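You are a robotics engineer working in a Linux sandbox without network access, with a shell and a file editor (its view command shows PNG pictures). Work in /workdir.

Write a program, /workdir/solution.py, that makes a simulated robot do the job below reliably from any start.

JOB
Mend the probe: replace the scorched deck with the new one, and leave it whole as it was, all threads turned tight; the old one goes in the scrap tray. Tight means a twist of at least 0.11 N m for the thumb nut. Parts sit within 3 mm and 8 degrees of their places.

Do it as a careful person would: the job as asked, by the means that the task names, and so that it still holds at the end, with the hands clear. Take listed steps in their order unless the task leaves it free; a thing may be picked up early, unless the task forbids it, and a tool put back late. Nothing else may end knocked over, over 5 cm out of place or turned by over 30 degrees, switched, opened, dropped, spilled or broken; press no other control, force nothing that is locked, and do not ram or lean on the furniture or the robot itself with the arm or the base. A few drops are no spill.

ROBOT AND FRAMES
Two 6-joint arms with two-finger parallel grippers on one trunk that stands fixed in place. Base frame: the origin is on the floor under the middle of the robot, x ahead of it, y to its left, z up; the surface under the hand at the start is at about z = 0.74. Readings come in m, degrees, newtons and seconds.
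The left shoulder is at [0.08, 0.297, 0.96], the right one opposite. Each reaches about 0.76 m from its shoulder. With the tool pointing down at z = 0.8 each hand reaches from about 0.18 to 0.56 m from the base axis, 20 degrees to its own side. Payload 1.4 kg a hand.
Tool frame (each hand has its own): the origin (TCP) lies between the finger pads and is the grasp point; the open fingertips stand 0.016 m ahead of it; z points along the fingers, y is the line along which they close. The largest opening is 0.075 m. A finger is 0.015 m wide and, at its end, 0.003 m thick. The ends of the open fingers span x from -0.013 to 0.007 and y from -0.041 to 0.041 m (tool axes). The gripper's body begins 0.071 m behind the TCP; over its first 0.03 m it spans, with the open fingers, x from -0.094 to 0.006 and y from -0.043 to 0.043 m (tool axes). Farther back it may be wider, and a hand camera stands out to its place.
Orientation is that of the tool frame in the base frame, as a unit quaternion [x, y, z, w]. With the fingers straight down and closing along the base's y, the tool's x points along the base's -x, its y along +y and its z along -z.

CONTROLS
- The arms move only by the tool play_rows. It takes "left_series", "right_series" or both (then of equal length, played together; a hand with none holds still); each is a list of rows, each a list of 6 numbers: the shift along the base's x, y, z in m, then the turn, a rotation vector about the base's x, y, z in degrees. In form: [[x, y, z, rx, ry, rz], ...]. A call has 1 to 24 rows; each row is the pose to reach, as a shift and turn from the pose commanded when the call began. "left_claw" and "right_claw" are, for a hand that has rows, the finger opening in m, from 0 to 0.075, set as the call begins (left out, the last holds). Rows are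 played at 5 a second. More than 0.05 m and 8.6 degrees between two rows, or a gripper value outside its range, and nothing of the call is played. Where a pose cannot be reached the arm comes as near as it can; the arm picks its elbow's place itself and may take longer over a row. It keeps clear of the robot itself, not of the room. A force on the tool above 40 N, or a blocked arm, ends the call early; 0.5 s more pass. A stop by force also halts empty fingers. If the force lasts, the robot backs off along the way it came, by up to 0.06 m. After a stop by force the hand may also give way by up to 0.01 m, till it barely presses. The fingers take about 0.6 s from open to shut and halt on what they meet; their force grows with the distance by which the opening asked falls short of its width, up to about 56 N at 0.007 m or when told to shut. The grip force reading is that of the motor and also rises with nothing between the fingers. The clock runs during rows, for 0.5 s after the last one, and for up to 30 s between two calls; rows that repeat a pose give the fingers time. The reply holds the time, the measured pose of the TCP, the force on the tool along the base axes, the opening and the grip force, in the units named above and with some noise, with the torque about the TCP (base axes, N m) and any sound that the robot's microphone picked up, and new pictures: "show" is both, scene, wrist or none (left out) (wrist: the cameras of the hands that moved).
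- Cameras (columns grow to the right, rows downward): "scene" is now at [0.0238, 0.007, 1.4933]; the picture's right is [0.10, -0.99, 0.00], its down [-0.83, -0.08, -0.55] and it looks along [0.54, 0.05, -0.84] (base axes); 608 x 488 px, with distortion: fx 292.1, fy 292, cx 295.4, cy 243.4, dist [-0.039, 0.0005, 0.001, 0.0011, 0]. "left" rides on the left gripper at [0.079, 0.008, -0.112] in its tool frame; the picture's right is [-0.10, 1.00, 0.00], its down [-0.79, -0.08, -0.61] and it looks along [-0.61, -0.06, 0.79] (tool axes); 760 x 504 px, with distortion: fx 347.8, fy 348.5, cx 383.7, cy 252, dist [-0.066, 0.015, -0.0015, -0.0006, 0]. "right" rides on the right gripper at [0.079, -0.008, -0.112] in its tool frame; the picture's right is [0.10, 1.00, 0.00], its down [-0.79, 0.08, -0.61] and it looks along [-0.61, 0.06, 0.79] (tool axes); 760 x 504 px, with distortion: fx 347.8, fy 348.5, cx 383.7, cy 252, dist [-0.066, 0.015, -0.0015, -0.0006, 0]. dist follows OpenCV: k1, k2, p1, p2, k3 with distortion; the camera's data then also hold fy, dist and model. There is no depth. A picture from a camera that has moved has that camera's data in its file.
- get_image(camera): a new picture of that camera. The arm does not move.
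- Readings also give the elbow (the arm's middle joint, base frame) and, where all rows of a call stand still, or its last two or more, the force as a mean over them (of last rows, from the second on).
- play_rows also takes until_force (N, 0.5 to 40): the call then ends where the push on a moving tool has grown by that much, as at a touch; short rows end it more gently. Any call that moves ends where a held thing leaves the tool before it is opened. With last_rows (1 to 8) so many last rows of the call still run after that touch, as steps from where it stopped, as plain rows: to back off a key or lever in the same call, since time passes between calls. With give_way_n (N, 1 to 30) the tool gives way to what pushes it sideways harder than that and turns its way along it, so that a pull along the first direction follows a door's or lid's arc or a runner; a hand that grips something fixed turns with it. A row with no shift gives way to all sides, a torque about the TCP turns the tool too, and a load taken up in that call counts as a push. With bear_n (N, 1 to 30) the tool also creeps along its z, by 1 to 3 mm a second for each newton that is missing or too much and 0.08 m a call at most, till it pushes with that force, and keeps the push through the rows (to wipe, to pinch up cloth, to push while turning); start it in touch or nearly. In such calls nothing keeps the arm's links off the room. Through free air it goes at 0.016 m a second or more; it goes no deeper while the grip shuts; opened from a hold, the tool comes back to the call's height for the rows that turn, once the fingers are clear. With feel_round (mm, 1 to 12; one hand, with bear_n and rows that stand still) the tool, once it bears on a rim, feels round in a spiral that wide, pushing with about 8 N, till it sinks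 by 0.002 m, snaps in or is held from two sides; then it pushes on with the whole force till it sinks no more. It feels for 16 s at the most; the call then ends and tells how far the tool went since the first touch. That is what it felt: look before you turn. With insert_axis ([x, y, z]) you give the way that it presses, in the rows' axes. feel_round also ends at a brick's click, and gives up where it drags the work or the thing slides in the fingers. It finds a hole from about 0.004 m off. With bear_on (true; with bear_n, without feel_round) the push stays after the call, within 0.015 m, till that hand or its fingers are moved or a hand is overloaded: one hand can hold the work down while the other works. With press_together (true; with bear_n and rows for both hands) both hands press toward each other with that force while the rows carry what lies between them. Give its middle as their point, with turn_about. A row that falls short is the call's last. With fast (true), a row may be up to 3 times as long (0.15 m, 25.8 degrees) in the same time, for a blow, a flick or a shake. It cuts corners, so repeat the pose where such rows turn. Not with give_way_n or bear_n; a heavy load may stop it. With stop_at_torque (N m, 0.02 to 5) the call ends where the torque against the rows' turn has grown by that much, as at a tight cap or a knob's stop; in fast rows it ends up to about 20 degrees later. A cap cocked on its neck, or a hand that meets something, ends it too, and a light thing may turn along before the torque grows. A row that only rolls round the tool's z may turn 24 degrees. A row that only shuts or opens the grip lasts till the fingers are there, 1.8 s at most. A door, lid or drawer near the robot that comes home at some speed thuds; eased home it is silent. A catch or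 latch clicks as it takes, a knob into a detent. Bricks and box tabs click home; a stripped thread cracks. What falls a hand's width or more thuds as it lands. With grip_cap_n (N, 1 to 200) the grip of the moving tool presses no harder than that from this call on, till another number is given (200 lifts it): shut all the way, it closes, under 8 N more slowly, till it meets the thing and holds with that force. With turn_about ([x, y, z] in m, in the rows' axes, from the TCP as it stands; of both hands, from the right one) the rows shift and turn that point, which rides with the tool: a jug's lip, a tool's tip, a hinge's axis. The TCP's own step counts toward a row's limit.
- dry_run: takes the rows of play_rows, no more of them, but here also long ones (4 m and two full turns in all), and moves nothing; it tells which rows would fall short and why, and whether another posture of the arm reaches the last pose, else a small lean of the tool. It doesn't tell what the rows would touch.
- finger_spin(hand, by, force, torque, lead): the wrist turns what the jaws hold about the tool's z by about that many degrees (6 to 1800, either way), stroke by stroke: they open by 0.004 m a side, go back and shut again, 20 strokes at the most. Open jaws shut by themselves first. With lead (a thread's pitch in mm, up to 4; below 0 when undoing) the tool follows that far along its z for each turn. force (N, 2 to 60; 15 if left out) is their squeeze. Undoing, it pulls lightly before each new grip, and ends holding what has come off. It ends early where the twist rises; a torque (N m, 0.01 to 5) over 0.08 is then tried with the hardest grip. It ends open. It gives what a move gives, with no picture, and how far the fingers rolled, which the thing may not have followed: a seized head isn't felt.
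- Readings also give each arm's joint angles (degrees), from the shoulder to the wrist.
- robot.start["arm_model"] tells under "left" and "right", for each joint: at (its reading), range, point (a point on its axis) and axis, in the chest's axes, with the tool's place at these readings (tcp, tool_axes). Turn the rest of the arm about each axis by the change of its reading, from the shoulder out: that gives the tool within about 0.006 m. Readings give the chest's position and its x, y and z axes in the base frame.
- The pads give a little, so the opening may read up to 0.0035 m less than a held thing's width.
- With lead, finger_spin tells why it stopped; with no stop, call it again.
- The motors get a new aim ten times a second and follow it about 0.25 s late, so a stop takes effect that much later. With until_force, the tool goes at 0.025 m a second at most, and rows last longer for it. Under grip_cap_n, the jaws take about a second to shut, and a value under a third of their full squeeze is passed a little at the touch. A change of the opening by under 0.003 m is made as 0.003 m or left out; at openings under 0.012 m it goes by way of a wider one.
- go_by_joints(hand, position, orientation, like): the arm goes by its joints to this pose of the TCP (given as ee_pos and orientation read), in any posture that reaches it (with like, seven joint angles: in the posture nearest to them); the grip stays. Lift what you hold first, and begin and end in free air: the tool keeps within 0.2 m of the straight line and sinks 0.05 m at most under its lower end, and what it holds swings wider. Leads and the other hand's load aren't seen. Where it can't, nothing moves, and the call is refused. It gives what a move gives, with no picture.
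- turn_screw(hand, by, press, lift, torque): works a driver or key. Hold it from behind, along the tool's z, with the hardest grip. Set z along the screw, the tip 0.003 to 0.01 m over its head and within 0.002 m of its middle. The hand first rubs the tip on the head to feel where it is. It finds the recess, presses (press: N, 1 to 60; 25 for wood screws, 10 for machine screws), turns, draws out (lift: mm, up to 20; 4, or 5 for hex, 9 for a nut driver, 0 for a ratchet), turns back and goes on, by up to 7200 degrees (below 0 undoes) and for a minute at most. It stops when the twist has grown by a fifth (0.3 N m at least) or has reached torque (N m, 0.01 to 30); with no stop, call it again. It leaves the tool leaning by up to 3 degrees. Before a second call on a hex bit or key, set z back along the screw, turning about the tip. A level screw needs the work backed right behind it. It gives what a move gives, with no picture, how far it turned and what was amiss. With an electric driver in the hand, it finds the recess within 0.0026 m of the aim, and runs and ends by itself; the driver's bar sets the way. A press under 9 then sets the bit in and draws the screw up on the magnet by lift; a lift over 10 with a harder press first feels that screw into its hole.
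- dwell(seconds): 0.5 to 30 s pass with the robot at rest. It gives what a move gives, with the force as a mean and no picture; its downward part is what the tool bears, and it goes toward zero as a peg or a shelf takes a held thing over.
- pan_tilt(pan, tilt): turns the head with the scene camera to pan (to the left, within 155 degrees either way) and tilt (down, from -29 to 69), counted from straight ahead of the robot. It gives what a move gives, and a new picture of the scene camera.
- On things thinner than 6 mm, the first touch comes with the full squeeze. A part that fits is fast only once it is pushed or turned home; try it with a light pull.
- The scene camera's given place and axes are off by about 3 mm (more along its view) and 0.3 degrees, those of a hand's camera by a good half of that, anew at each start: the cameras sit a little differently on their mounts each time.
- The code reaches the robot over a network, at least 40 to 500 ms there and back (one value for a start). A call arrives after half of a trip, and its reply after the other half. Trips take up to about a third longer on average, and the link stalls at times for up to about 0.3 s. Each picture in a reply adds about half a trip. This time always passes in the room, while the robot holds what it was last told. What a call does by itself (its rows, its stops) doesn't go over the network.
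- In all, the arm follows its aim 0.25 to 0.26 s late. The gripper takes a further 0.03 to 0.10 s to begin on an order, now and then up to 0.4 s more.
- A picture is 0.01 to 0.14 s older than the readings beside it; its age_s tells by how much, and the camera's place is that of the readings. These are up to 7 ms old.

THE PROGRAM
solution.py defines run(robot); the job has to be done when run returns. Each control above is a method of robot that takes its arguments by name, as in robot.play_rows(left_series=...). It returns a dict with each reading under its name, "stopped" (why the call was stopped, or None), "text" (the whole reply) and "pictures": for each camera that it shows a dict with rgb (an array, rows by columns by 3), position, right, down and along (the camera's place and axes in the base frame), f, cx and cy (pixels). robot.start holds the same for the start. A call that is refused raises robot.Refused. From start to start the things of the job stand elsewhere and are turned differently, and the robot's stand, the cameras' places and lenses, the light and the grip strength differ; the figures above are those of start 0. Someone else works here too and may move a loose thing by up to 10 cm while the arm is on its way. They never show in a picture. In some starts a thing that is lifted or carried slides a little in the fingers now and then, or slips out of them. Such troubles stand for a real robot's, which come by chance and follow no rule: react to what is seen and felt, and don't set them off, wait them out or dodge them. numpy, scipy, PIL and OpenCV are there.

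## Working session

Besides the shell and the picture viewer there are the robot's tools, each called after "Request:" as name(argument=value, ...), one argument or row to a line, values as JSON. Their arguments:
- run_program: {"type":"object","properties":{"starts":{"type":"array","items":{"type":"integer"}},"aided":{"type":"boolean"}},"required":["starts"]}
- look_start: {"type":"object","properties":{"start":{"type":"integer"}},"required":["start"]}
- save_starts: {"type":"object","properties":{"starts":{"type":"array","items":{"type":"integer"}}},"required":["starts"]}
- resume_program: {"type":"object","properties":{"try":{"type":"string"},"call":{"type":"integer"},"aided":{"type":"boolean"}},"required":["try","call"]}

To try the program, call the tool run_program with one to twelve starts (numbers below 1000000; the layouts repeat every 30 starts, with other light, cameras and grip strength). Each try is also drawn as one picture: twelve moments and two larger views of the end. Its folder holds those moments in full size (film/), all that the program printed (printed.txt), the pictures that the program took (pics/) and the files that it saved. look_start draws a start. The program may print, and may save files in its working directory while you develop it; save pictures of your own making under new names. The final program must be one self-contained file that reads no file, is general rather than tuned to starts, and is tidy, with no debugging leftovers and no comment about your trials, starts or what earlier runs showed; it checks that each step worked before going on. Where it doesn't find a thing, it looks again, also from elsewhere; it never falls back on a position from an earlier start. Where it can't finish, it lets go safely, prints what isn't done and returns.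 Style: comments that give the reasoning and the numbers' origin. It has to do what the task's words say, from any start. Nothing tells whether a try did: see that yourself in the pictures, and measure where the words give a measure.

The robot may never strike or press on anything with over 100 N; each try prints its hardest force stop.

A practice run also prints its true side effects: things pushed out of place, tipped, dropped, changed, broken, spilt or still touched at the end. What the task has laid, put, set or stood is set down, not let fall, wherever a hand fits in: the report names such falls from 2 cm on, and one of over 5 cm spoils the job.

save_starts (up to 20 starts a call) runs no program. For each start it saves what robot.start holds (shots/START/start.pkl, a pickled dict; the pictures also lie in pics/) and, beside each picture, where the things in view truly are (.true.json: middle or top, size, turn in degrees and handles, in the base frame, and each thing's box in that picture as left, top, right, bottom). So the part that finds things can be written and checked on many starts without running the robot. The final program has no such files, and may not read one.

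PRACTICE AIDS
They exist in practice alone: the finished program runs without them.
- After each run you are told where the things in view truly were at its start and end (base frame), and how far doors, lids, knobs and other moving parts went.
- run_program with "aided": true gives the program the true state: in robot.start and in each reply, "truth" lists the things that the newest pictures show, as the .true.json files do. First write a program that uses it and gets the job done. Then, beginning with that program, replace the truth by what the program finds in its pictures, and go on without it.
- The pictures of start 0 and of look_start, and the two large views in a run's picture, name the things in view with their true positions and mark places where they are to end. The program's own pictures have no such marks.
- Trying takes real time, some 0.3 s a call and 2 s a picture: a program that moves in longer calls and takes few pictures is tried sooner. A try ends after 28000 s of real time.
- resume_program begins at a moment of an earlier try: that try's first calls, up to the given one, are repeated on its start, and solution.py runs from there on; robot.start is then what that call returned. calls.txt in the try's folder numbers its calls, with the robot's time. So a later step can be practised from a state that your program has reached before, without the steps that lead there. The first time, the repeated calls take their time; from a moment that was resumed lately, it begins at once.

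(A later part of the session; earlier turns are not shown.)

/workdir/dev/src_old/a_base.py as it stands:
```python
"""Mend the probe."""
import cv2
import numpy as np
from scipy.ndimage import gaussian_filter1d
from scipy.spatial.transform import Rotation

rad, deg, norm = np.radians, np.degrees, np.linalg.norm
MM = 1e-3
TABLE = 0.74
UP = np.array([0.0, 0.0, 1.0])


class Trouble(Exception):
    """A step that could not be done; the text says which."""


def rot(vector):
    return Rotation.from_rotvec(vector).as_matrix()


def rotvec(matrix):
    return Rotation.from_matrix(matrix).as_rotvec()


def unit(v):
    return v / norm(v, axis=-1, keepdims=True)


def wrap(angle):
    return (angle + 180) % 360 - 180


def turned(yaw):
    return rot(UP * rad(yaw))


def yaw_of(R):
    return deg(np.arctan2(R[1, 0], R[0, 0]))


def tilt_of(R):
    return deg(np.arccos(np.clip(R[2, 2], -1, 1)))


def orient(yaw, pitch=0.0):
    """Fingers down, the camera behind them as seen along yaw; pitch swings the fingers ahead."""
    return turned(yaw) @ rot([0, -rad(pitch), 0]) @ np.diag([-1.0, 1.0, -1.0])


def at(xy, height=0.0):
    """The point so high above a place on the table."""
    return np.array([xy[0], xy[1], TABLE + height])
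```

```bash
cd /workdir && cat src/f_job.py src/d_arm.py
```

```text
# ---------------------------------------------------------------------------------------------
# The bench: what stands where, and how things are found, taken and stood somewhere
# ---------------------------------------------------------------------------------------------

class Bench:
    def __init__(self, robot):
        self.robot = robot
        self.arms = self.worker, self.helper = Arm(robot, "left"), Arm(robot, "right")
        # The lowest deck is taken with the hand leaning back, or the rod would meet the hand's body.
        self.old = Part("scorched deck", GREEN, 25, 10, 18, 30, 2, 30, pitch=-12)
        self.new = Part("new deck", GREEN, 25, 10, 18, 30, 2, 30, pitch=-12)
        self.decks = [Part("camera deck", PURPLE, 25, 10, 18, 48, 2, 30),
                      Part("compass deck", BLUE, 25, 10, 18, 66, 2, 30),
                      Part("radio deck", YELLOW, 25, 10, 18, 84, 2, 30)]
        self.shell = Part("shell", None, 29, 72, 72, 30, 50, 15)
        self.lid = Part("lid", RED, 29, 10, 10, 102, 2.5, 30)
        self.nut = Part("nut", None, 11.7, 14, 14, 117, 1.5, 30)
        self.probe, self.tray = Probe([self.old, *self.decks], self.shell, self.lid, self.nut), Tray()
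        self.stack, self.on_table = self.probe.stack, [self.probe, self.new, self.tray]
        self.table = None

    def others(self, thing):
        return [other for other in self.on_table if other is not thing and other.p is not None
                and not (other is self.probe and thing in self.stack)]

    def holder(self, part):
        return next((arm for arm in self.arms if arm.held is part), None)

    # ----- Seeing

    def survey(self, things, pan=0):
        """With the hands out of the way, map the table and find these things by the scene camera.
        Returns those that it does not find."""
        for arm in self.arms:
            self.rest(arm)
        view = View(self.robot.pan_tilt(pan=pan, tilt=56)["pictures"]["scene"])
        self.table, missing = Table(view), []
        for thing in things:
            fits = [Fit(view, thing.shape(marks=False), p, R, (5, 3, 0.3, 5), (4,))
                    for p, R in thing.candidates(view, AHEAD, 0.55)
                    if -thing.radius - 0.04 < self.table.room(p) < 0.005
                    and all(apart(p, other.p) > 0.035 for other in self.others(thing))]
            fit = max(fits, key=lambda fit: fit.good, default=None)
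            log("survey", thing.name, [(f.p[:2] * 1e3, round(f.good, 2)) for f in fits])
            if fit is None or fit.good < (0.35 if thing is self.tray else 0.55):
                note(view, fit, "survey " + thing.name, None)
                missing.append(thing)
            else:
                thing.p, thing.R = at(fit.p), turned(yaw_of(fit.R)) if thing is self.tray else thing.R
        return missing

    def locate(self, arm, view, thing, reach=0.045, floor=0.0):
        """Find a thing that stands within reach of where it was, so high up, in a hand's picture.
        Returns by how much it stands higher than that."""
        for other in self.others(thing):
            if other not in (self.tray, self.shell) and (other.p - view.t) @ view.R[:, 2] > 0.05:
                view.block(other.hull())
        fit = find_thing(view, thing, reach, floor, arm.doubt(thing.p))
        note(view, fit, "locate " + thing.name, thing.p)
        if fit.good < (0.4 if thing is self.tray else 0.55):
            raise Lost(thing)
        if thing.keyed:
            R = fit.R @ turned(key_yaw(view, fit.p, fit.R, thing.hue))
            fit = Fit(view, thing.shape(), fit.p, R, (1, 1, arm.doubt(thing.p)[1], 3), (3,))
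            note(view, fit, "keyed " + thing.name, thing.p)
        excess = fit.p[2] - TABLE - floor
        if thing is not self.tray:
            arm.learn(view, fit, thing, floor)
        thing.p = fit.p
        if thing.keyed or thing is self.tray:
            thing.R = turned(yaw_of(fit.R))
        return excess

    def search(self, thing):
        """Look for a thing that is hidden or has been moved or dropped: with a hand's camera from several
        sides, and in between with the scene camera. That one is too far off to tell the nut or the shell."""
        if thing.p is None:  # the one place that the scene camera does not see is behind the probe
            thing.p = at(AHEAD) if self.probe.p is None else at(self.probe.p + 0.08 * unit(self.probe.p * [1, 1, 0]))
        for swing, pan in ((0, 0), (60, 20), (-60, -20)):
            for arm in sorted(self.arms, key=lambda arm: apart(thing.p, arm.shoulder)):
                # From 0.06 m before it and 0.19 m up, the picture takes in 0.13 m all round it.
                yaw = arm.bearing(thing.p) + swing
                pitch = np.clip(250 * (apart(thing.p, arm.shoulder) - 0.38), 0, 25)
                p, R = at(thing.p - turned(yaw) @ [0.06 + 0.006 * pitch, 0, 0], 0.19), orient(yaw, pitch)
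                if arm.held is None and arm.reach(p, R) is not None:
                    with suppress(Lost):
                        arm.watched = None
                        self.locate(arm, self.travel(arm, p, R, opening=0.075, look=True), thing, 0.14)
                        return
                    break
            if thing.hue is not None and not self.survey([thing], pan):
                return
        raise Trouble(f"the {thing.name} is nowhere to be seen standing on the table")

    def see_held(self, arm, view):
        """Find the held part in the fingers, in which it may have slid."""
        part, (p, R) = arm.held, arm.carried()
        fit = Fit(view, part.shape(), p, R, (2, 2, 1, 2))
        if fit.good < 0.6:
            fit = max(fit, Fit(view, part.shape(), p, R, (6, 6, 8, 8), (22, 10, 4)), key=lambda fit: fit.good)
        note(view, fit, "held " + part.name, p)
        if arm.opening < part.width - 0.005:
            raise Trouble(f"the {part.name} is not in the fingers")
        part.p, part.R = (fit.p, fit.R) if fit.good > 0.45 else (p, R)
        arm.note_grip(part.p, part.R)
        if part is not self.shell:
            view.block(part.hull())

    # ----- Moving, gripping and setting down

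    def travel_height(self, arm):
        """Of the TCP, for the fingers and all that hangs from them to pass 20 mm over the probe."""
        hang = 0.017 if arm.held is None else max(0.017, arm.p[2] - arm.carried()[0][2] + 0.005)
        return TABLE + self.probe.top + 0.02 + hang

    def travel(self, arm, p, R, **options):
        for other in self.arms:
            if other is not arm:
                self.rest(other)
        return arm.travel(p, R, self.travel_height(arm), **options)

    def rest(self, arm):
        """Out to the side, where the arm hides nothing and is not in the other's way."""
        R = orient(40 * arm.outward)
        p = at(np.r_[arm.shoulder, 0] - 0.25 * R[:, 0], 0.24)
        if norm(arm.p - p) > 0.03:
            arm.travel(p, R, self.travel_height(arm))

    def close_on(self, arm, part, R, look):
        """Come down on a part, looking again on the way, for it may be moved at any time; then grip it."""
        look(arm.go(grip_point(part, part.p, R) + 0.02 * UP, R, look=True))
        for _ in range(3):
            arm.settle(grip_point(part, part.p, R), R, 0.0015)
            look(arm.hold(look=True))
            if norm(grip_point(part, part.p, R) - arm.p) < 0.0028:
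                break
        arm.note_grip(part.p, part.R)
        view = arm.relax(5, opening=0.0, squeeze=part.squeeze, look=True)
        log("   shut", part.name, (grip_point(part, part.p, R) - arm.p) * 1e3, arm.opening)
        arm.watched = None
        if abs(arm.opening - part.width + 0.001) > 0.003:  # the pads give by about a millimetre
            arm.relax(3, opening=part.opening)
            raise Trouble(f"the fingers missed the {part.name}")
        arm.held = part
        (self.stack if part in self.stack else self.on_table).remove(part)
        self.see_held(arm, view)

    def release(self, arm, opening=None):
        part, (p, R) = arm.held, arm.carried()
        part.p, part.R = p, turned(yaw_of(R))
        arm.relax(3, opening=opening or part.opening)
        arm.held = arm.watched = None

    def set_down(self, arm, p, heading, opening=None):
        """Stand the held part at p, which is just below it, and look that it stands."""
        part, (tcp, R) = arm.held, arm.holding(p, heading)
        for depth in (0.004, 0.010, 0.016):
            arm.go(tcp - depth * UP, R, step=0.006)
            log("   down", (arm.p - tcp) * 1e3, arm.force)
            if arm.p[2] > tcp[2] - depth + 0.0025:  # the arm stops short: the part stands
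                break
        if arm.p[2] > tcp[2] + 0.008:
            raise Trouble(f"something lies where the {part.name} was to go")
        self.release(arm, opening)
        self.on_table.append(part)
        view = arm.play(arm.lead(arm.column(arm.p, arm.R, arm.p[2] + 0.035)), look=True)
        self.locate(arm, view, part, 0.025, p[2] - TABLE)

    def fetch(self, part, goal):
        """Get a part into a hand so that it can go on to its goal, by way of other places if need be."""
        for _ in range(10):
            arm = self.holder(part)
            if arm is not None:
                if goal(arm, *arm.held_as()) < np.inf:
                    return arm
                self.park(arm, goal)
            p, yaw = part.p, yaw_of(part.R)
            grip = self.best_grip(part, p, yaw, goal) or self.best_grip(part, p, yaw, anyhow)
            if grip is None:
                raise Trouble(f"no hand can get at the {part.name}")
            _, arm, swing, pitch = grip
            log("PICK", part.name, arm.side, swing, pitch, part.p * 1e3, "cost %.1f" % grip[0])
            R = orient(arm.bearing(p) + swing, pitch)
            view = self.travel(arm, grip_point(part, p, R) + 0.05 * UP, R, opening=part.opening, look=True)
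            self.locate(arm, view, part)
            if apart(part.p, p) < 0.012 and abs(wrap(yaw_of(part.R) - yaw)) < 10:  # else the choice is made anew
                self.close_on(arm, part, R, lambda view: self.locate(arm, view, part, 0.012))
        raise Trouble(f"the {part.name} can't be brought into the right grip")

    def park(self, arm, goal):
        """Stand the held part near the probe, so that it can be taken from there for its goal."""
        part, (pitch, twist) = arm.held, arm.held_as()
        spots = self.free_spots(part, 0.022)
        spots = spots[(apart(spots, arm.shoulder) > 0.19) & (apart(spots, self.worker.shoulder) < 0.47)]

        def surcharge(p, swing):
            cost = hindrance(arm, part, p, swing, pitch, self.others(part))
            grip = self.best_grip(part, p, arm.bearing(p) + swing + twist, goal) if cost < np.inf else None
            return cost + 0.3 * grip[0] if grip else np.inf

        best = cheapest([(apart(p, self.probe.p) / 0.2 + abs(swing) / 180 + max(0.05 - self.table.room(p), 0) / 0.04,
                          p, swing) for p in spots for swing in SWINGS], surcharge)
        if best is None:
            raise Trouble(f"there is no room on the table for the {part.name}")
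        _, p, swing = best
        log("PARK", part.name, arm.side, swing, p * 1e3, "cost %.1f" % best[0])
        heading = arm.bearing(p) + swing
        self.see_held(arm, self.travel(arm, *arm.holding(p + 0.02 * UP, heading), look=True))
        self.set_down(arm, p, heading)

    # ----- Choosing

    def best_grip(self, part, p, yaw, goal):
        """The cheapest (cost, arm, swing, pitch) to take a part that stands so. goal(arm, pitch, twist) is
        the cost of what is to be done with it then; twist is the part's yaw from the hand's heading."""
        options = [(abs(swing) / 90 + abs(pitch) / 20 + (arm is self.helper)
                    + goal(arm, pitch, wrap(yaw - arm.bearing(p) - swing)), arm, swing, pitch)
                   for arm in self.arms for swing in SWINGS for pitch in {part.pitch, *PITCHES}]

        def surcharge(arm, swing, pitch):
            tips = p + np.outer([1, -1], turned(arm.bearing(p) + swing)[:, 1]) * (part.radius + 0.03)
            cramped = np.sum(self.table.room(tips) < -0.005) * (part is not self.probe)
            return cramped + hindrance(arm, part, p, swing, pitch, self.others(part))

        return cheapest([option for option in options if option[0] < np.inf], surcharge)

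    def free_spots(self, part, gap):
        """Where the part would stand on bare table, this far from everything else, and farther from
        the two things that the hand must get at while all the rest stands about."""
        spots = self.table.spots(part.radius + 0.008)
        for other in self.others(part):
            spots = spots[other.gap(spots) > part.radius + gap + 0.03 * (other in (self.probe, self.new))]
        return spots

# ---------------------------------------------------------------------------------------------
# An arm: joint-space aims that allow for friction, and a model of where the tool truly is
# ---------------------------------------------------------------------------------------------

JOINTS = [0, 1, 3, 4, 5, 6]  # of the seven angles read, the third never moves
# Measured in free air: by how much each joint stops short of its aim, and N m per radian of lag.
LAG = rad([0.2, 0.75, 0.5, 0.55, 0.45, 0.4])
STIFFNESS = np.array([80.0, 80, 80, 10, 10, 10])
# A finger's outline as the hand's camera sees it: tool x, outward from the pad, tool z.
FINGER = MM * np.array([(6.7, 22.2, -47.9), (6.6, 7.2, -11.8), (6.5, 2.4, 15.5), (5.8, 0, 15.6),
                        (-4.4, 0, 15.6), (-16.6, 0, 2.1), (-34.5, 1, -17.8)])
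# Points on the hand, to keep it off things: its body and wrist, its camera, and one finger.
BODY = MM * np.vstack([lattice([-94, -61, -27, 6], [-45, -15, 15, 45], [-71, -105, -140, -180]),
                       lattice([64, 94], [-23, 0, 23], [-97, -127]), [(40, 0, -105)]])
FINGER_SKIN = np.vstack([FINGER, MM * np.array([(-4.4, 3, 15.6), (-16.6, 4, 2.1), (6.6, 5, 2), (6.6, 15, -30),
                                                (-15, 9, -15), (-52, 4, -39), (-20, 15, -40), (7, 30, -62)])])


def hand_points(R, opening):
    finger = FINGER_SKIN + [0, opening / 2, 0]
    return np.vstack([BODY, finger, finger * [1, -1, 1]]) @ R.T


class Arm:
    def __init__(self, robot, side):
        self.robot, self.side = robot, side
        model, chest = robot.start["arm_model"][side], np.array(robot.start["chest position"])
        self.q0, limits = rad(np.array(model["at"])[JOINTS]), rad(np.array(model["range"])[JOINTS])
        self.middle, self.half = limits.mean(1), np.ptp(limits, axis=1) / 2
        self.points, self.axes = np.array(model["point"])[JOINTS] + chest, unit(np.array(model["axis"])[JOINTS])
        self.p0 = np.array(model["tcp"]) + chest
        self.R0 = Rotation.from_matrix(np.array(model["tool_axes"]).T).as_matrix()
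        self.shoulder, self.outward = self.points[0, :2], np.sign(self.points[0, 1])
        wrist = self.points[5] + self.axes[5] * ((self.points[4] - self.points[5]) @ self.axes[5])
< truncated 49 characters >)  # where the last two axes meet
        self.links = np.r_[apart(self.points[1], self.shoulder), norm(np.diff([*self.points[1:4], wrist], axis=0), axis=1)]
        angles = self.plane_angles(self.p0, self.R0)
        self.signs = np.sign(self.plane_angles(*self.forward(self.q0 + 0.01)[:2]) - angles)
        self.zeros = self.q0 - self.signs * angles
        # What the readings miss: six joint offsets and the sag of three joints; then the place of the
        # thing being watched. A Kalman filter learns them from things that stand upright on the table.
        self.x = np.zeros(11)
        self.P = np.diag(np.r_[rad([1.5, 1, 1, 1.5, 1.5, 2, 0.3, 0.3, 0.7]), 0, 0] ** 2)
        self.watched = self.held = self.in_hand = None
        self.read(robot.start)
        self.aim, self.aim_known = self.q.copy(), False
        view = View(robot.start["pictures"][side])
        self.eye_R, self.eye_t = self.R.T @ view.R, self.R.T @ (view.t - self.p)
        self.find_own_camera(view)

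    def forward(self, q):
        """Tool position, orientation and Jacobian."""
        R, t, axes, points = np.eye(3), np.zeros(3), [], []
        for axis, point, turn in zip(self.axes, self.points, rot(self.axes * (q - self.q0)[:, None])):
            axes.append(R @ axis)
            points.append(R @ point + t)
            t, R = t + R @ (point - turn @ point), R @ turn
        p = R @ self.p0 + t
        return p, R @ self.R0, np.vstack([np.cross(axes, p - np.array(points)).T, np.transpose(axes)])

    def error_terms(self, q):
        """How the nine unknowns bend the joints; sag grows with the lever that gravity has."""
        terms = np.eye(6, 9)
        terms[1:4, 6:] = np.diag(self.forward(q)[2][2, 1:4] / 0.3)
        return terms

    def true_pose(self, q):
        return self.forward(q + self.error_terms(q) @ self.x[:9])

    def plane_angles(self, p, R):
        """The joints by plane geometry, but for their zeros and signs; the elbow's is 0 out of reach."""
        ahead, upper, fore, hand = self.links
        wrist = p + R @ self.wrist - np.r_[self.shoulder, self.points[1, 2]]
        bearing = np.arctan2(wrist[1], wrist[0])
        across = np.cos(bearing) * R[1] - np.sin(bearing) * R[0]
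        slope = np.arctan2(np.cos(bearing) * R[0, 2] + np.sin(bearing) * R[1, 2], R[2, 2]) % (2 * np.pi)
        x, z = np.hypot(*wrist[:2]) - ahead - hand * np.sin(slope), wrist[2] - hand * np.cos(slope)
        bend = np.arccos(np.clip((x * x + z * z - upper ** 2 - fore ** 2) / (2 * upper * fore), -1, 1))
        lean = np.arctan2(x, z) - np.arctan2(fore * np.sin(bend), upper + fore * np.cos(bend))
        return np.array([bearing, lean, bend, slope - lean - bend, np.arcsin(across[2]), np.arctan2(*across[:2])])

    def reach(self, p, R):
        """Rough joint angles for a pose, or None if it is out of reach. The elbow stays bent by 12
        degrees, and 2 degrees of each range are left for the lead of the aims."""
        angles = self.plane_angles(p, R)
        q = self.zeros + self.signs * angles
        return q if angles[2] > rad(12) and (np.abs(q - self.middle) < self.half - rad(2)).all() else None

    def solve(self, p, R):
        """The readings at which the tool truly has this pose."""
        q = self.reach(p, R)
        if q is None:
            raise Trouble(f"{np.round(p, 3)} is out of the {self.side} arm's reach")
        p1, R1, J = self.forward(q)
        q = q + np.linalg.solve(J, np.r_[p - p1, rotvec(R @ R1.T)])
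        return q - self.error_terms(q) @ self.x[:9]

    def carried(self):
        """The pose of the held part."""
        return self.p + self.R @ self.in_hand[0], self.R @ self.in_hand[1]

    def note_grip(self, p, R):
        self.in_hand = self.R.T @ (p - self.p), self.R.T @ R

    def holding(self, p, heading):
        """The tool's pose, at this heading, that holds its part upright at p."""
        R = turned(heading - heading_of(self.in_hand[1].T)) @ self.in_hand[1].T
        return p - R @ self.in_hand[0], R

    def held_as(self):
        """The pitch of the hand, and the part's yaw from its heading, when the held part is upright."""
        R = self.in_hand[1].T
        return deg(np.arctan2(-R[2, 0], -R[2, 2])), wrap(-heading_of(R))

    def bearing(self, xy):
        return deg(np.arctan2(*(xy[:2] - self.shoulder)[::-1]))

    def read(self, reply):
        """Joint angles come to 0.1 degree and the TCP to 0.1 mm; the two together give finer angles."""
        get = lambda name: np.array(reply[f"{self.side}_{name}"])
        q = rad(get("joint angles")[JOINTS])
        p, R, J = self.forward(q)
        turn = rotvec(Rotation.from_quat(get("orientation")).as_matrix() @ R.T)
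        self.q = q + np.linalg.lstsq(np.vstack([J[:3] / 5e-5, J[3:] / 6e-4, np.eye(6) / 5e-4]),
                                     np.r_[(get("ee_pos") - p) / 5e-5, turn / 6e-4, np.zeros(6)], rcond=None)[0]
        self.opening, self.force, self.torque = float(get("opening")), get("force"), get("ft_torque")
        self.p, self.R, self.J = self.true_pose(self.q)
        self.reply = reply

    def jump(self, q):
        """In free air only. go_by_joints takes an absolute pose, so after it the aim is known again."""
        p, R, _ = self.forward(q)
        self.read(self.robot.go_by_joints(hand=self.side, position=p.tolist(),
                                          orientation=Rotation.from_matrix(R).as_quat().tolist()))
        self.aim, self.aim_known = q, True

    def play(self, aims, opening=None, squeeze=None, fast=False, look=False):
        """Pass through these joint aims, a row or more for each. With look, return the camera's view."""
        limit = np.array([0.05, rad(8.6)]) * (2.9 if fast else 0.97)
        rows, last = [], self.aim
        for aim in list(aims) + [aims[-1]] * look:  # a still row lets the arm settle for the picture
            aim = self.middle + np.clip(aim - self.middle, rad(0.5) - self.half, self.half - rad(0.5))
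            (p0, R0, _), (p1, R1, _) = self.forward(last), self.forward(aim)
            n = int(max(np.array([norm(p1 - p0), norm(rotvec(R1 @ R0.T))]) / limit)) + 1
            rows += [last + (aim - last) * k / n for k in range(1, n + 1)]
            last = aim
        while rows:
            batch, rows = rows[:24], rows[24:]
            p0, R0, _ = self.forward(self.aim)
            series = [np.r_[p - p0, deg(rotvec(R @ R0.T))].tolist() for p, R, _ in map(self.forward, batch)]
            options = {f"{self.side}_claw": opening, "grip_cap_n": squeeze, "fast": fast or None,
                       "show": "wrist" if look and not rows else None}
            self.read(self.robot.play_rows(**{f"{self.side}_series": series},
                                           **{k: v for k, v in options.items() if v is not None}))
            self.aim = batch[-1]
            if self.reply["stopped"]:
                # The force reading is the motors' own, so it tells how far the aim now lies from the arm.
                self.aim = self.q - self.J.T @ np.r_[self.force, self.torque] / STIFFNESS
                self.aim_known = False
                raise Trouble(f"the {self.side} arm was stopped: {self.reply['stopped']}")
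        return self.view(self.reply) if look else None

    def lead(self, path, press=0.0):
        """Aims for a path of joint angles: ahead by the lag of each joint that moves, and by what
        the joints must yield for a push of so many newtons straight down."""
        n = len(path) - 1
        return [b + np.clip((b - a) * n / rad(0.3), -1, 1) * LAG - self.forward(b)[2][2] * press / STIFFNESS
                for a, b in zip(path, path[1:])]

    def path(self, poses):
        return [self.q, *(self.solve(p, R) for p, R in poses)]

    def go(self, p, R=None, step=0.02, **options):
        """Move the tool along a straight line, so far in each row."""
        turn = rotvec((self.R if R is None else R) @ self.R.T)
        n = int(max(norm(p - self.p) / step, norm(turn) / rad(7))) + 1
        poses = [(self.p + (p - self.p) * k / n, rot(turn * k / n) @ self.R) for k in range(1, n + 1)]
        return self.play(self.lead(self.path((self.toward(p, R), R) for p, R in poses)), **options)

    def settle(self, p, R, side=0.001, height=0.0015, tries=5):
        """The joints stick and slip, so that a move lands about 1 mm off at random and a move of that
        size does nothing. Come in anew, from above and aside, until one lands well."""
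        shift = np.zeros(3)
        for k in range(tries):
            miss = p - self.p
            if norm(miss[:2]) < side and abs(miss[2]) < height:
                return
            way = []
            if norm(miss) < 0.006:
                across = R[:, 1] * np.sign(miss @ R[:, 1]) * (abs(miss @ R[:, 1]) > 0.6 * side)
                way = [(p + 0.007 * UP - 0.003 * across, R)] * 2
                shift += 0.5 * miss * (k > 0)
            start = way[0][0] if way else self.p
            n = int(norm(p - start) / 0.008) + 2
            way += [(start + (p + shift - start) * i / n, R) for i in range(1, n + 1)]
            self.play(self.lead(self.path(way)))

    def toward(self, p, R):
        """p, drawn back toward the shoulder as far as reach demands."""
        inward = unit(np.r_[self.shoulder - p[:2], 0])
        points = (p + back * inward for back in np.arange(0, 0.2, 0.004))
        return next((point for point in points if self.reach(point, R) is not None), p)

    def above(self, p, R, height):
        """The way from p up to this height."""
        levels = np.linspace(p[2], max(p[2], height), max(int(np.ceil((height - p[2]) / 0.028)), 0) + 1)
        return [self.toward(np.r_[p[:2], z], R) for z in levels]

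    def column(self, p, R, height):
        return [self.solve(point, R) for point in self.above(p, R, height)]

    def rise(self, height):
        if self.p[2] < height - 0.005:
            self.play(self.lead(self.column(self.p + 0.004 * UP, self.R, height + 0.001)) or [self.aim])
        if not self.aim_known:
            self.jump(self.q)

    def travel(self, p, R, height, **options):
        """Up to this height, across by the joints (which meets no limit on the way), and down to p."""
        down = self.column(p, R, height)[::-1]
        self.rise(height)
        start, end = self.q, down[0]
        n = int(max(norm(self.true_pose(end)[0] - self.p) / 0.035, np.abs(end - start).max() / rad(7))) + 1
        across = [start + (end - start) * k / n for k in range(n + 1)]
        for k, q in enumerate(across):
            p1, R1, _ = self.true_pose(q)
            if 0 < k < n and p1[2] < height - 0.005:
                across[k] = self.column(p1, R1, height)[-1]
        return self.play(self.lead(across) + [end] * (len(down) > 1) + self.lead(down), **options)

    def roll(self, p, start, end, press=0.0, lift=0.0):
        """Aims that turn the upright hand about p from one heading to another, and the last angles.
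        The TCP lies 40 mm off the wrist's axis, so all joints take part."""
        n = int(np.ceil(abs(end - start) / 24))
        path = self.path([(p + lift * UP * min(1, (n - k) / 2), orient(start + (end - start) * k / n))
                          for k in range(n + 1)])[1:]
        return self.lead(path[:1] * 2, press) + self.lead(path, press), path[-1]

    def hold(self, rows=1, **options):
        return self.play([self.aim] * rows, **options)

    def relax(self, rows=1, **options):
        """Aim where the arm is, so that it pushes on nothing."""
        return self.play([self.q] * rows, **options)

    def view(self, reply):
        view = View(reply["pictures"][self.side])
        view.R, view.t = self.R @ self.eye_R, self.p + self.R @ self.eye_t
        for sign in (1, -1):
            finger = np.vstack([FINGER, MM * np.array([(7, 30, -62), (7, 2, -62), (-70, 2, -60)])])
            corners = self.p + ((finger + [0, self.opening / 2, 0]) * [1, sign, 1]) @ self.R.T
            view.block(corners[1:7])
            view.block(corners[[0, 1, 6, 7, 8, 9]])
        view.blocked[345:] = 1  # from this row on the gripper's body fills the picture
        return view

    def find_own_camera(self, view):
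        """The camera sits up to a few mm from where it is said to; the fingers' outline shows where."""
        shape = Shape()
        for sign in (1, -1):
            corners = (FINGER + [0, self.opening / 2, 0]) * [1, sign, 1] / MM
            for a, b in zip(corners, corners[1:]):
                shape.line(*(a, b)[::sign], DARK)
        fit = Fit(view, shape, self.p, self.R, (3, 3, 0.01, 0.01), (16, 5))
        if fit.good > 0.6:
            self.eye_t = self.eye_t - self.R.T @ (fit.p - self.p)

    def errors(self, p):
        """How the nine unknowns shift and tilt what the camera sees at p."""
        return np.vstack([self.J[:3] + np.cross(self.J[3:].T, p - self.p).T, self.J[3:5]])

    def doubt(self, p):
        """Of height (mm) and tilt (degrees) seen at p: twice what the filter doubts, and a little more."""
        H = self.errors(p) @ self.error_terms(self.q)
        spread = 2 * np.sqrt(np.diag(H @ self.P[:9, :9] @ H.T))
        return 2 + spread[2] / MM, 0.7 + deg(spread[3:].max())

    def learn(self, view, fit, thing, height=0.0):
        """The fit is of a thing that stands upright, so high over the table, and has not moved since
        it became the watched one. Correct the model by it, and the view and the fit to match."""
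        if thing is not self.watched:
            self.watched, self.x[9:] = thing, fit.p[:2]
            self.P[9:], self.P[:, 9:] = 0, 0
            self.P[9, 9] = self.P[10, 10] = 0.02 ** 2
        moves = self.errors(fit.p)
        H = np.c_[moves @ self.error_terms(self.q), -np.eye(5, 2)]
        miss = np.r_[at(self.x[9:], height) - fit.p, np.cross(fit.R[:, 2], UP)[:2]]
        # Noise: the fit's (neighbouring edge points err alike, hence the 9), backlash, and the model's.
        noise = (np.linalg.inv(fit.edges.information / 9 + np.diag([0.05 ** -2] * 3 + [0.3 ** -2] * 3))[:5, :5]
                 + moves @ np.diag(rad([0.1, 0.07, 0.05, 0.06, 0.1, 0.12]) ** 2) @ moves.T
                 + np.diag(np.r_[0.3 * MM, 0.3 * MM, 0.8 * MM, rad([0.1, 0.1])] ** 2))
        S = H @ self.P @ H.T + noise
        self.surprise = miss @ np.linalg.solve(S, miss)
        if self.surprise > 30:  # five standard deviations: the thing has moved or does not stand upright
            log("   SURPRISE %.0f" % self.surprise, miss * 1e3)
            self.watched = None
            return
        gain = self.P @ H.T @ np.linalg.inv(S)
        self.x, self.P = self.x + gain @ miss, self.P - gain @ S @ gain.T
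        p, R = self.p, self.R
        self.p, self.R, self.J = self.true_pose(self.q)
        for posed, place in ((view, "t"), (fit, "p")):
            setattr(posed, place, self.p + self.R @ R.T @ (getattr(posed, place) - p))
            posed.R = self.R @ R.T @ posed.R
```

```bash
cd /workdir && cat src/a_base.py src/c_parts.py src/e_plan.py; cat build.sh; cat dev/drv.py
```

```text
"""Mend the probe."""
from contextlib import suppress

import cv2
import numpy as np
from scipy.ndimage import gaussian_filter1d
from scipy.spatial.transform import Rotation

rad, deg, norm = np.radians, np.degrees, np.linalg.norm
MM = 1e-3
TABLE = 0.74
UP = np.array([0.0, 0.0, 1.0])
AHEAD = np.array([0.48, 0.0])  # the middle of what both hands reach


class Trouble(Exception):
    """A step that could not be done; the text says which."""


class Lost(Trouble):
    def __init__(self, thing):
        super().__init__(f"the {thing.name} is not where it was")
        self.thing = thing


def rot(vector):
    return Rotation.from_rotvec(vector).as_matrix()


def rotvec(matrix):
    return Rotation.from_matrix(matrix).as_rotvec()


def unit(v):
    return v / norm(v, axis=-1, keepdims=True)


def wrap(angle):
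    return (angle + 180) % 360 - 180


def turned(yaw):
    return rot(UP * rad(yaw))


def yaw_of(R):
    return deg(np.arctan2(R[1, 0], R[0, 0]))


def heading_of(R):
    """The yaw of a hand, by the line along which its fingers close."""
    return deg(np.arctan2(-R[0, 1], R[1, 1]))


def tilt_of(R):
    return deg(np.arccos(np.clip(R[2, 2], -1, 1)))


def orient(yaw, pitch=0.0):
    """Fingers down, the camera behind them as seen along yaw; pitch swings the fingers ahead."""
    return turned(yaw) @ rot([0, -rad(pitch), 0]) @ np.diag([-1.0, 1.0, -1.0])


def at(xy, height=0.0):
    """The point so high above a place on the table."""
    return np.array([xy[0], xy[1], TABLE + height])


def apart(a, b):
    return norm(a[..., :2] - b[..., :2], axis=-1)


def lattice(*axes):
    return np.stack(np.meshgrid(*axes), -1).reshape(-1, len(axes)).astype(float)


def cheapest(options, surcharge):
    """The best of (cost, *choice), or None. The surcharge is slow to work out, so it is asked only
    of choices that can still win; it is infinite for those that are ruled out."""
    best, least = None, np.inf
    for cost, *choice in sorted(options, key=lambda option: option[0]):
        if cost >= least - 0.1:
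            break
        total = cost + surcharge(*choice)
        if total < least:
            best, least = (total, *choice), total
    return best


# ---------------------------------------------------------------------------------------------
# The things of the job. Sizes are measured on close pictures of them; a thing's origin is the
# middle of its underside, and a deck's x points at its key hole.
# ---------------------------------------------------------------------------------------------

BASE_TOP, KEY_TOP, ROD_TOP = 0.030, 0.094, 0.124  # above the table
KEY_ARM, HOLE = 17, 2.8  # mm: from the rod to the key rod; the radius of the holes for the rod


class Part:
    """In mm: radius and face of its disc, its whole height, its underside's height in the probe, and
    the height over its underside at which the fingertips hold it. squeeze in N; pitch of the hand
    that takes it off the probe or puts it on."""

    def __init__(self, name, hue, radius, face, top, seat, grip, squeeze, pitch=0):
        self.name, self.hue, self.squeeze, self.pitch = name, hue, squeeze, pitch
        self.radius, self.face, self.top, self.seat, self.grip = np.array([radius, face, top, seat, grip]) * MM
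        self.width, self.keyed = 2 * self.radius, name.endswith("deck")
        self.p, self.R = None, np.eye(3)
        self.home = None  # the yaw at which it sat in the probe

    @property
    def opening(self):
        return min(self.width + 0.02, 0.075)

    def draw(self, shape, z=0.0, marks=True):
        """Add the part's edges to a shape, its underside z mm up."""
        r, face = self.radius / MM, z + self.face / MM
        if self.name == "shell":
            return shape.ring(r, face).ring(26, face).ring(r, z).flank(r, z, face)
        shape.solid(r, z, face).ring(r, face).ring(r, z).flank(r, z, face)
        if self.keyed:
            shape.solid(6, face, z + 18).ring(6, z + 18)
            if marks:
                shape.ring(2.1, face, DARK, x=KEY_ARM).box(-4.2, 7.8, 9.4, 18.4, face + 1.4)
        elif self.name == "nut":  # it mirrors its surroundings: at times only its hole shows, or its face
            shape.ring(r, face).ring(HOLE, face).ring(HOLE, face).ring(HOLE, face).ring(HOLE, face)
        elif marks:
            shape.ring(HOLE, face, DARK)
        return shape

    def shape(self, marks=True):
        return self.draw(Shape(), marks=marks or not self.keyed)

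    def candidates(self, view, xy, reach, floor=0.0):
        return [(p + floor * UP, np.eye(3)) for radius in [self.radius] + [HOLE * MM] * (self.name == "nut")
                for p in find_discs(view, xy, reach, radius, floor + self.face, self.hue)]

    def hull(self):
        a = np.linspace(0, 2 * np.pi, 24)
        rims = [np.c_[self.radius * np.cos(a), self.radius * np.sin(a), 0 * a + z] for z in (0, self.face)]
        return self.p + np.vstack(rims) @ self.R.T

    def gap(self, points):
        """How far these points are from the part."""
        return np.hypot(np.maximum(apart(points, self.p) - self.radius, 0),
                        np.maximum(points[..., 2] - self.p[2] - self.top, 0))


class Probe(Part):
    """The base with the parts that are on it. It is carried by the nut."""

    def __init__(self, decks, shell, lid, nut):
        super().__init__("probe", RED, 29, 112, 131, 0, 117, 200)
        self.stack, self.shell, self.lid, self.width = [*decks, shell, lid, nut], shell, lid, nut.width

    def shape(self, marks=True):
        shape = Shape().solid(29, 0, 30).ring(29, 0, DARK).flank(29, 0, 30, DARK)
        if self.lid in self.stack:
            return self.lid.draw(shape.solid(29, 30, 102), 102, marks=False)
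        if self.shell in self.stack:
            return shape.solid(29, 30, 84).ring(25, 94).ring(6, 102).flank(2.5, 102, 120)
        for deck in self.stack:
            deck.draw(shape, deck.seat / MM, marks=False)
        return shape.ring(29, 30).flank(2.5, 30 + 18 * len(self.stack), 120)

    def candidates(self, view, xy, reach, floor=0.0):
        discs = [(part.radius, part.seat + part.face, part.hue) for part in self.stack if part.hue is not None]
        radius, face, hue = discs[-1] if discs else (self.radius, BASE_TOP, None)
        return [(p, np.eye(3)) for p in find_discs(view, xy, reach, radius, face, hue)]


class Tray:
    name, hue, keyed, radius, top, floor = "scrap tray", RED, False, 0.05, 0.025, 0.004
    HALF = np.array([0.065, 0.05])  # to its corner posts; the inside is 4 mm less

    def __init__(self):
        self.p, self.R = None, np.eye(3)

    def shape(self, marks=True):
        return Shape().block(64, 49, 23, RED).box(-61, 61, -46, 46, 23)

    def candidates(self, view, xy, reach, floor=0.0):
        """The pose at which its rectangle covers the most red, with the least red around it."""
        cell = 0.004
        points, colours, seen = view.from_above(xy, reach + 0.1, 0.015, cell)
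        red = ((view.likeness(colours, RED) - 0.5) * seen).astype(np.float32)
        offsets = np.moveaxis(np.mgrid[-26:27, -26:27], 0, -1) * cell
        best = []
        for yaw in range(0, 180, 6):
            beyond = (np.abs(offsets @ turned(yaw)[:2, :2]) - self.HALF).max(-1)
            inside, frame = beyond < 0, (beyond > 0.004) & (beyond < 0.02)
            kernel = (inside / inside.sum() - 0.5 * frame / frame.sum()).astype(np.float32)
            score = cv2.filter2D(red, -1, kernel, borderType=cv2.BORDER_CONSTANT) * (apart(points, xy) < reach)
            best.append((score.max(), at(points.reshape(-1, 3)[score.argmax()]), turned(yaw)))
        score, p, R = max(best, key=lambda found: found[0])
        return [(p, R)] if score > 0.2 else []

    def hull(self):
        return self.p + lattice([-1, 1], [-1, 1], [0, 1]) * np.r_[self.HALF, self.top] @ self.R.T

    def contains(self, part):
        return (np.abs((part.p - self.p) @ self.R)[:2] < self.HALF - part.radius + 0.005).all()

    def gap(self, points):
        """How far these points are from the walls."""
        local = (points - self.p) @ self.R
        beyond = np.abs(local[..., :2]) - self.HALF
        aside = norm(np.maximum(beyond, 0), axis=-1) + np.maximum(-beyond.max(-1) - 0.004, 0)
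        return np.hypot(aside, np.maximum(local[..., 2] - self.top, 0))


def find_thing(view, thing, reach, floor, doubt):
    """The best fit near where the thing was. A camera that looks nearly level judges distance poorly
    at first, so unless the fit is good it is tried again more widely."""
    shape, (height, tilt) = thing.shape(marks=False), doubt
    starts = [(at(thing.p, floor), thing.R), *thing.candidates(view, thing.p, reach, floor)]
    fits = []
    for side, spans in ((1 + height, (10, 4)), (8, (24, 8))):
        fits += [Fit(view, shape, p, R, (side, height, tilt, 5), spans) for p, R in starts]
        best = max(fits, key=lambda fit: fit.good * fit.edges.share ** 0.5)
        if best.good > 0.8:
            break
    return best


def key_yaw(view, p, R, hue):
    """By how much a deck's key hole is turned from R's x. Seen from the hub, the black chip lies to the
    left of that hole, the bright can to its right and the lettering opposite."""
    yaws = rad(np.arange(0, 360, 2.0))[:, None]

    def patch(xs, ys, z):
        x, y = (g.ravel() * MM for g in np.meshgrid(xs, ys))
        local = np.stack(np.broadcast_arrays(x * np.cos(yaws) - y * np.sin(yaws),
                                             x * np.sin(yaws) + y * np.cos(yaws), z * MM), -1)
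        return view.sample(view.px(p + local @ R.T))

    around = patch([13.5, 20.5], [-1, 0, 1], 10)
    plain = np.median(around.reshape(-1, 3), axis=0)

    def coloured(colours):
        return np.clip((colours / colours.mean(-1, keepdims=True).clip(5) - 1) @ hue
                       / ((plain / plain.mean() - 1) @ hue), 0, 1).mean(1)

    def bright(colours):
        return colours.mean((1, 2))

    along = np.linspace(-3.5, 6.5, 6)
    chip, can = patch(along, [11, 14, 17], 11), patch(along, [-11, -14, -17], 12.5)
    beside = patch([-7, 10], [-17, -14, -11, 11, 14, 17], 10)
    hole = patch([16, 17, 18], [-1, 0, 1], 10)
    score = (2 * coloured(beside) - coloured(chip) - coloured(can) + coloured(around)
             - np.clip(bright(hole) / bright(around), 0.4, 1.1))
    return float(deg(yaws[score.argmax(), 0]))



# ---------------------------------------------------------------------------------------------
# Choosing grips and places. Costs are in rough units of "one drawback": 90 degrees of swing of
# the hand from straight out, 20 degrees of pitch, or 0.2 m more to travel.
# ---------------------------------------------------------------------------------------------

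SWINGS = (0, 20, -20, 45, -45, 70, -70, 95, -95)
PITCHES = (0, 15, 27, 37, 44, 49)  # beyond 50 degrees the camera would meet the table


def anyhow(arm, pitch, twist):
    """The goal of a part for which any grip will do."""
    return 0.0


def grip_point(part, p, R):
    """Where the TCP must be for the pads to meet the part, standing at p, just above the fingertips."""
    pad = MM * np.array([-4 * R[2, 0], 0, 11.5])
    lowest = (FINGER[2:5] * [1, 0, 1] @ R[2]).min()
    return np.r_[p[:2] - (R @ pad)[:2], p[2] + part.grip - lowest]


def hindrance(arm, part, p, swing, pitch, others, opening=None):
    """The cost of having the hand on a part at p, for a stretched arm and for things that stand close;
    infinite if the arm can't get there or would come within 8 mm of something on its way down."""
    R = orient(arm.bearing(p) + swing, pitch)
    tcp = grip_point(part, p, R)
    if arm.reach(tcp + 0.006 * unit(np.r_[tcp[:2] - arm.shoulder, 0]), R) is None:  # 6 mm to spare
        return np.inf
    way = np.array(arm.above(tcp, R, TABLE + 0.17))
    points = way[:, None] + hand_points(R, opening or part.opening)
    if (points[..., 0] < np.where(points[..., 2] < 0.87, 0.18, 0.145)).any():  # the robot's own body
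        return np.inf
    least = min([thing.gap(points).min() for thing in others if thing is not part], default=1)
    stretch = max(40 - deg(arm.plane_angles(tcp, R)[2]), 0) / 25
    return np.inf if least < 0.008 else max(0.025 - least, 0) / 0.006 + stretch
#!/bin/sh
cat /workdir/src/*.py > /workdir/dev/main.py
"""dev driver: logs to files, dumps states for resuming"""
import sys,pickle,time,os,gzip,glob,traceback,numpy as np,cv2
sys.path.insert(0,'/workdir/dev')
import main as M
from main import *
np.set_printoptions(precision=2,suppress=True,linewidth=200)
class S: job=None;base=0;calls=0;t=0;T={};n=0;w0=time.time();fresh=set()
NAMES={'probe':'probe base','shell':'probe shell','lid':'probe lid','nut':'thumb nut'}
def log(*a):
    with open('log.txt','a') as f: print('[%d %.0f]'%(S.calls,S.t),*a,file=f)
def truth(*names):
    return [(t['centre'][2],t['yaw']) for n,t in S.T.items() if any(k in n for k in names) and n in S.fresh]
def draw(v,f,size=320,pad=14,tag=''):
    e=f.edges
    if e.count<12: return np.zeros((size,size,3),np.uint8)
    uv=e.uv;c=(uv.min(0)+uv.max(0))/2;h=(uv.max(0)-uv.min(0)).max()/2+pad;z=size/2/h
    A=np.array([[z,0,size/2-z*c[0]],[0,z,size/2-z*c[1]]]);im=cv2.warpAffine(np.clip((v.img/255)**.7*255,0,255).astype(np.uint8),A,(size,size),flags=cv2.INTER_CUBIC)
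    for p,m in zip(uv,getattr(e,'met',np.zeros(len(uv)))): cv2.circle(im,tuple(np.round(A@np.r_[p,1]).astype(int).tolist()),1,(0,255,255) if m else (255,0,255),-1)
    cv2.putText(im,'%s %.2f'%(tag,f.good),(3,14),0,.45,(255,255,0),1);return im
def note(view,fit,tag,guess):
    S.n+=1;os.makedirs('v',exist_ok=True)
    name=tag.split(' ',1)[-1] if ' ' in tag else 'probe';t=S.T.get(NAMES.get(name,name));tr=''
    if fit is not None and t is not None and t['name'] in S.fresh and tag!='nut':
        foot=np.r_[t['centre'][:2],t['foot_top_z'][0]];tr='| true err %s'%((fit.p-foot)*1e3).round(0)+' yaw %.0f tilt %s'%(wrap(yaw_of(fit.R)-t['yaw']),t['tilt'])
    if fit is None: log('    #%d'%S.n,tag,'NONE')
    else:
        log('    #%d'%S.n,tag,(fit.p*1e3).round(1),'d',None if guess is None else ((fit.p-guess)*1e3).round(1),'tilt %.1f yaw %.0f good %.2f share %.2f'%(tilt_of(fit.R),yaw_of(fit.R),fit.good,fit.edges.share),tr)
        cv2.imwrite('v/%03d.jpg'%S.n,draw(view,fit,tag='%d %s'%(S.n,tag))[...,::-1])
    d=dict(view.__dict__);d['img']=(S.calls,view.img[::40,::40].astype(np.uint8));d['blocked']=view.blocked>0
    d['meta']=dict(good=fit and fit.good,stack=[p.name for p in S.job.stack] if S.job else None,true=t if tr else None)
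    pickle.dump((d,tag,guess,fit and (fit.p,fit.R)),gzip.open('v/%03d.pkl'%S.n,'wb',1))
def load_view(path):
    d,tag,guess,pose=pickle.load(gzip.open(path));v=View.__new__(View);v.__dict__.update(d)
    if isinstance(v.img,tuple):
        c,small=v.img;ims=(cv2.imread(p)[...,::-1] for p in sorted(glob.glob(os.path.dirname(path)+'/../pics/*.png'),key=lambda p:abs(int(os.path.basename(p).split('_')[0])-c-1)))
        v.img=next(im for im in ims if im[::40,::40].shape==small.shape and (im[::40,::40]==small).all())
    v.img=v.img.astype(np.float32);v.blocked=v.blocked.astype(np.float32);return v,tag,guess,pose
M.log,M.note,M.truth=log,note,truth
class Robot:
    def __init__(s,robot): s._r=robot;s.start=robot.start;s.Refused=robot.Refused;s._see(robot.start)
    def _see(s,r):
        S.t=r.get('time_s',S.t)
        if r.get('pictures'): S.fresh=set()
        for t in r.get('truth',[]) if r.get('pictures') else []:
            if 'centre' in t: S.T[t['name']]=t;S.fresh.add(t['name'])
    def __getattr__(s,n):
        f=getattr(s._r,n)
        def g(**kw):
            S.calls+=1
            try: r=f(**kw)
            except s.Refused as e: log('REFUSED',n,e);raise
            s._see(r)
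            ex=[l[:200] for l in r.get('text','').split('\n') if l and not l.startswith(('left','right','chest','head','time_s')) and 'picture' not in l.lower()]
            if ex and n=='play_rows' or r.get('stopped'): log('   !!',ex,r.get('stopped'))
            with open('calls.pkl','ab') as fo: pickle.dump((S.calls,n,kw,{k:v for k,v in r.items() if k not in('pictures','text')}),fo)
            return r
        return g
def dump(job,k):
    rb=job.robot;job.robot=None;keep=[a.reply for a in job.arms]
    for a in job.arms: a.robot=a.reply=None
    os.makedirs('st',exist_ok=True);pickle.dump((job,S.calls,S.n),open('st/%d.pkl'%k,'wb'));job.robot=rb
    for a,r in zip(job.arms,keep): a.robot,a.reply=rb,r
def drive(robot,resume=None,stop=None):
    robot=Robot(robot);first=0
    if resume:
        first=resume[1];job,S.calls,S.n=pickle.load(open('/workdir/runs/%s/st/%d.pkl'%resume,'rb'));job.robot=robot
        for a in job.arms: a.robot=robot;a.read(robot.start)
    else: job=Job(robot)
    S.job=job
    try:
        for k,(task,*step) in enumerate(job.steps()):
            if k<first: continue
            if stop is not None and k>=stop: print('stopped at',k,task);return job
            dump(job,k);log('STEP',k,task,'wall %.0f'%(time.time()-S.w0))
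            try: job.attempt(*step)
            except Trouble as e: print('Not done',k,task,e);break
        else: print('Done t',S.t,'wall %.0f'%(time.time()-S.w0))
        job.finish()
    except Exception: log(traceback.format_exc());print(traceback.format_exc()[-600:])
    return job
```

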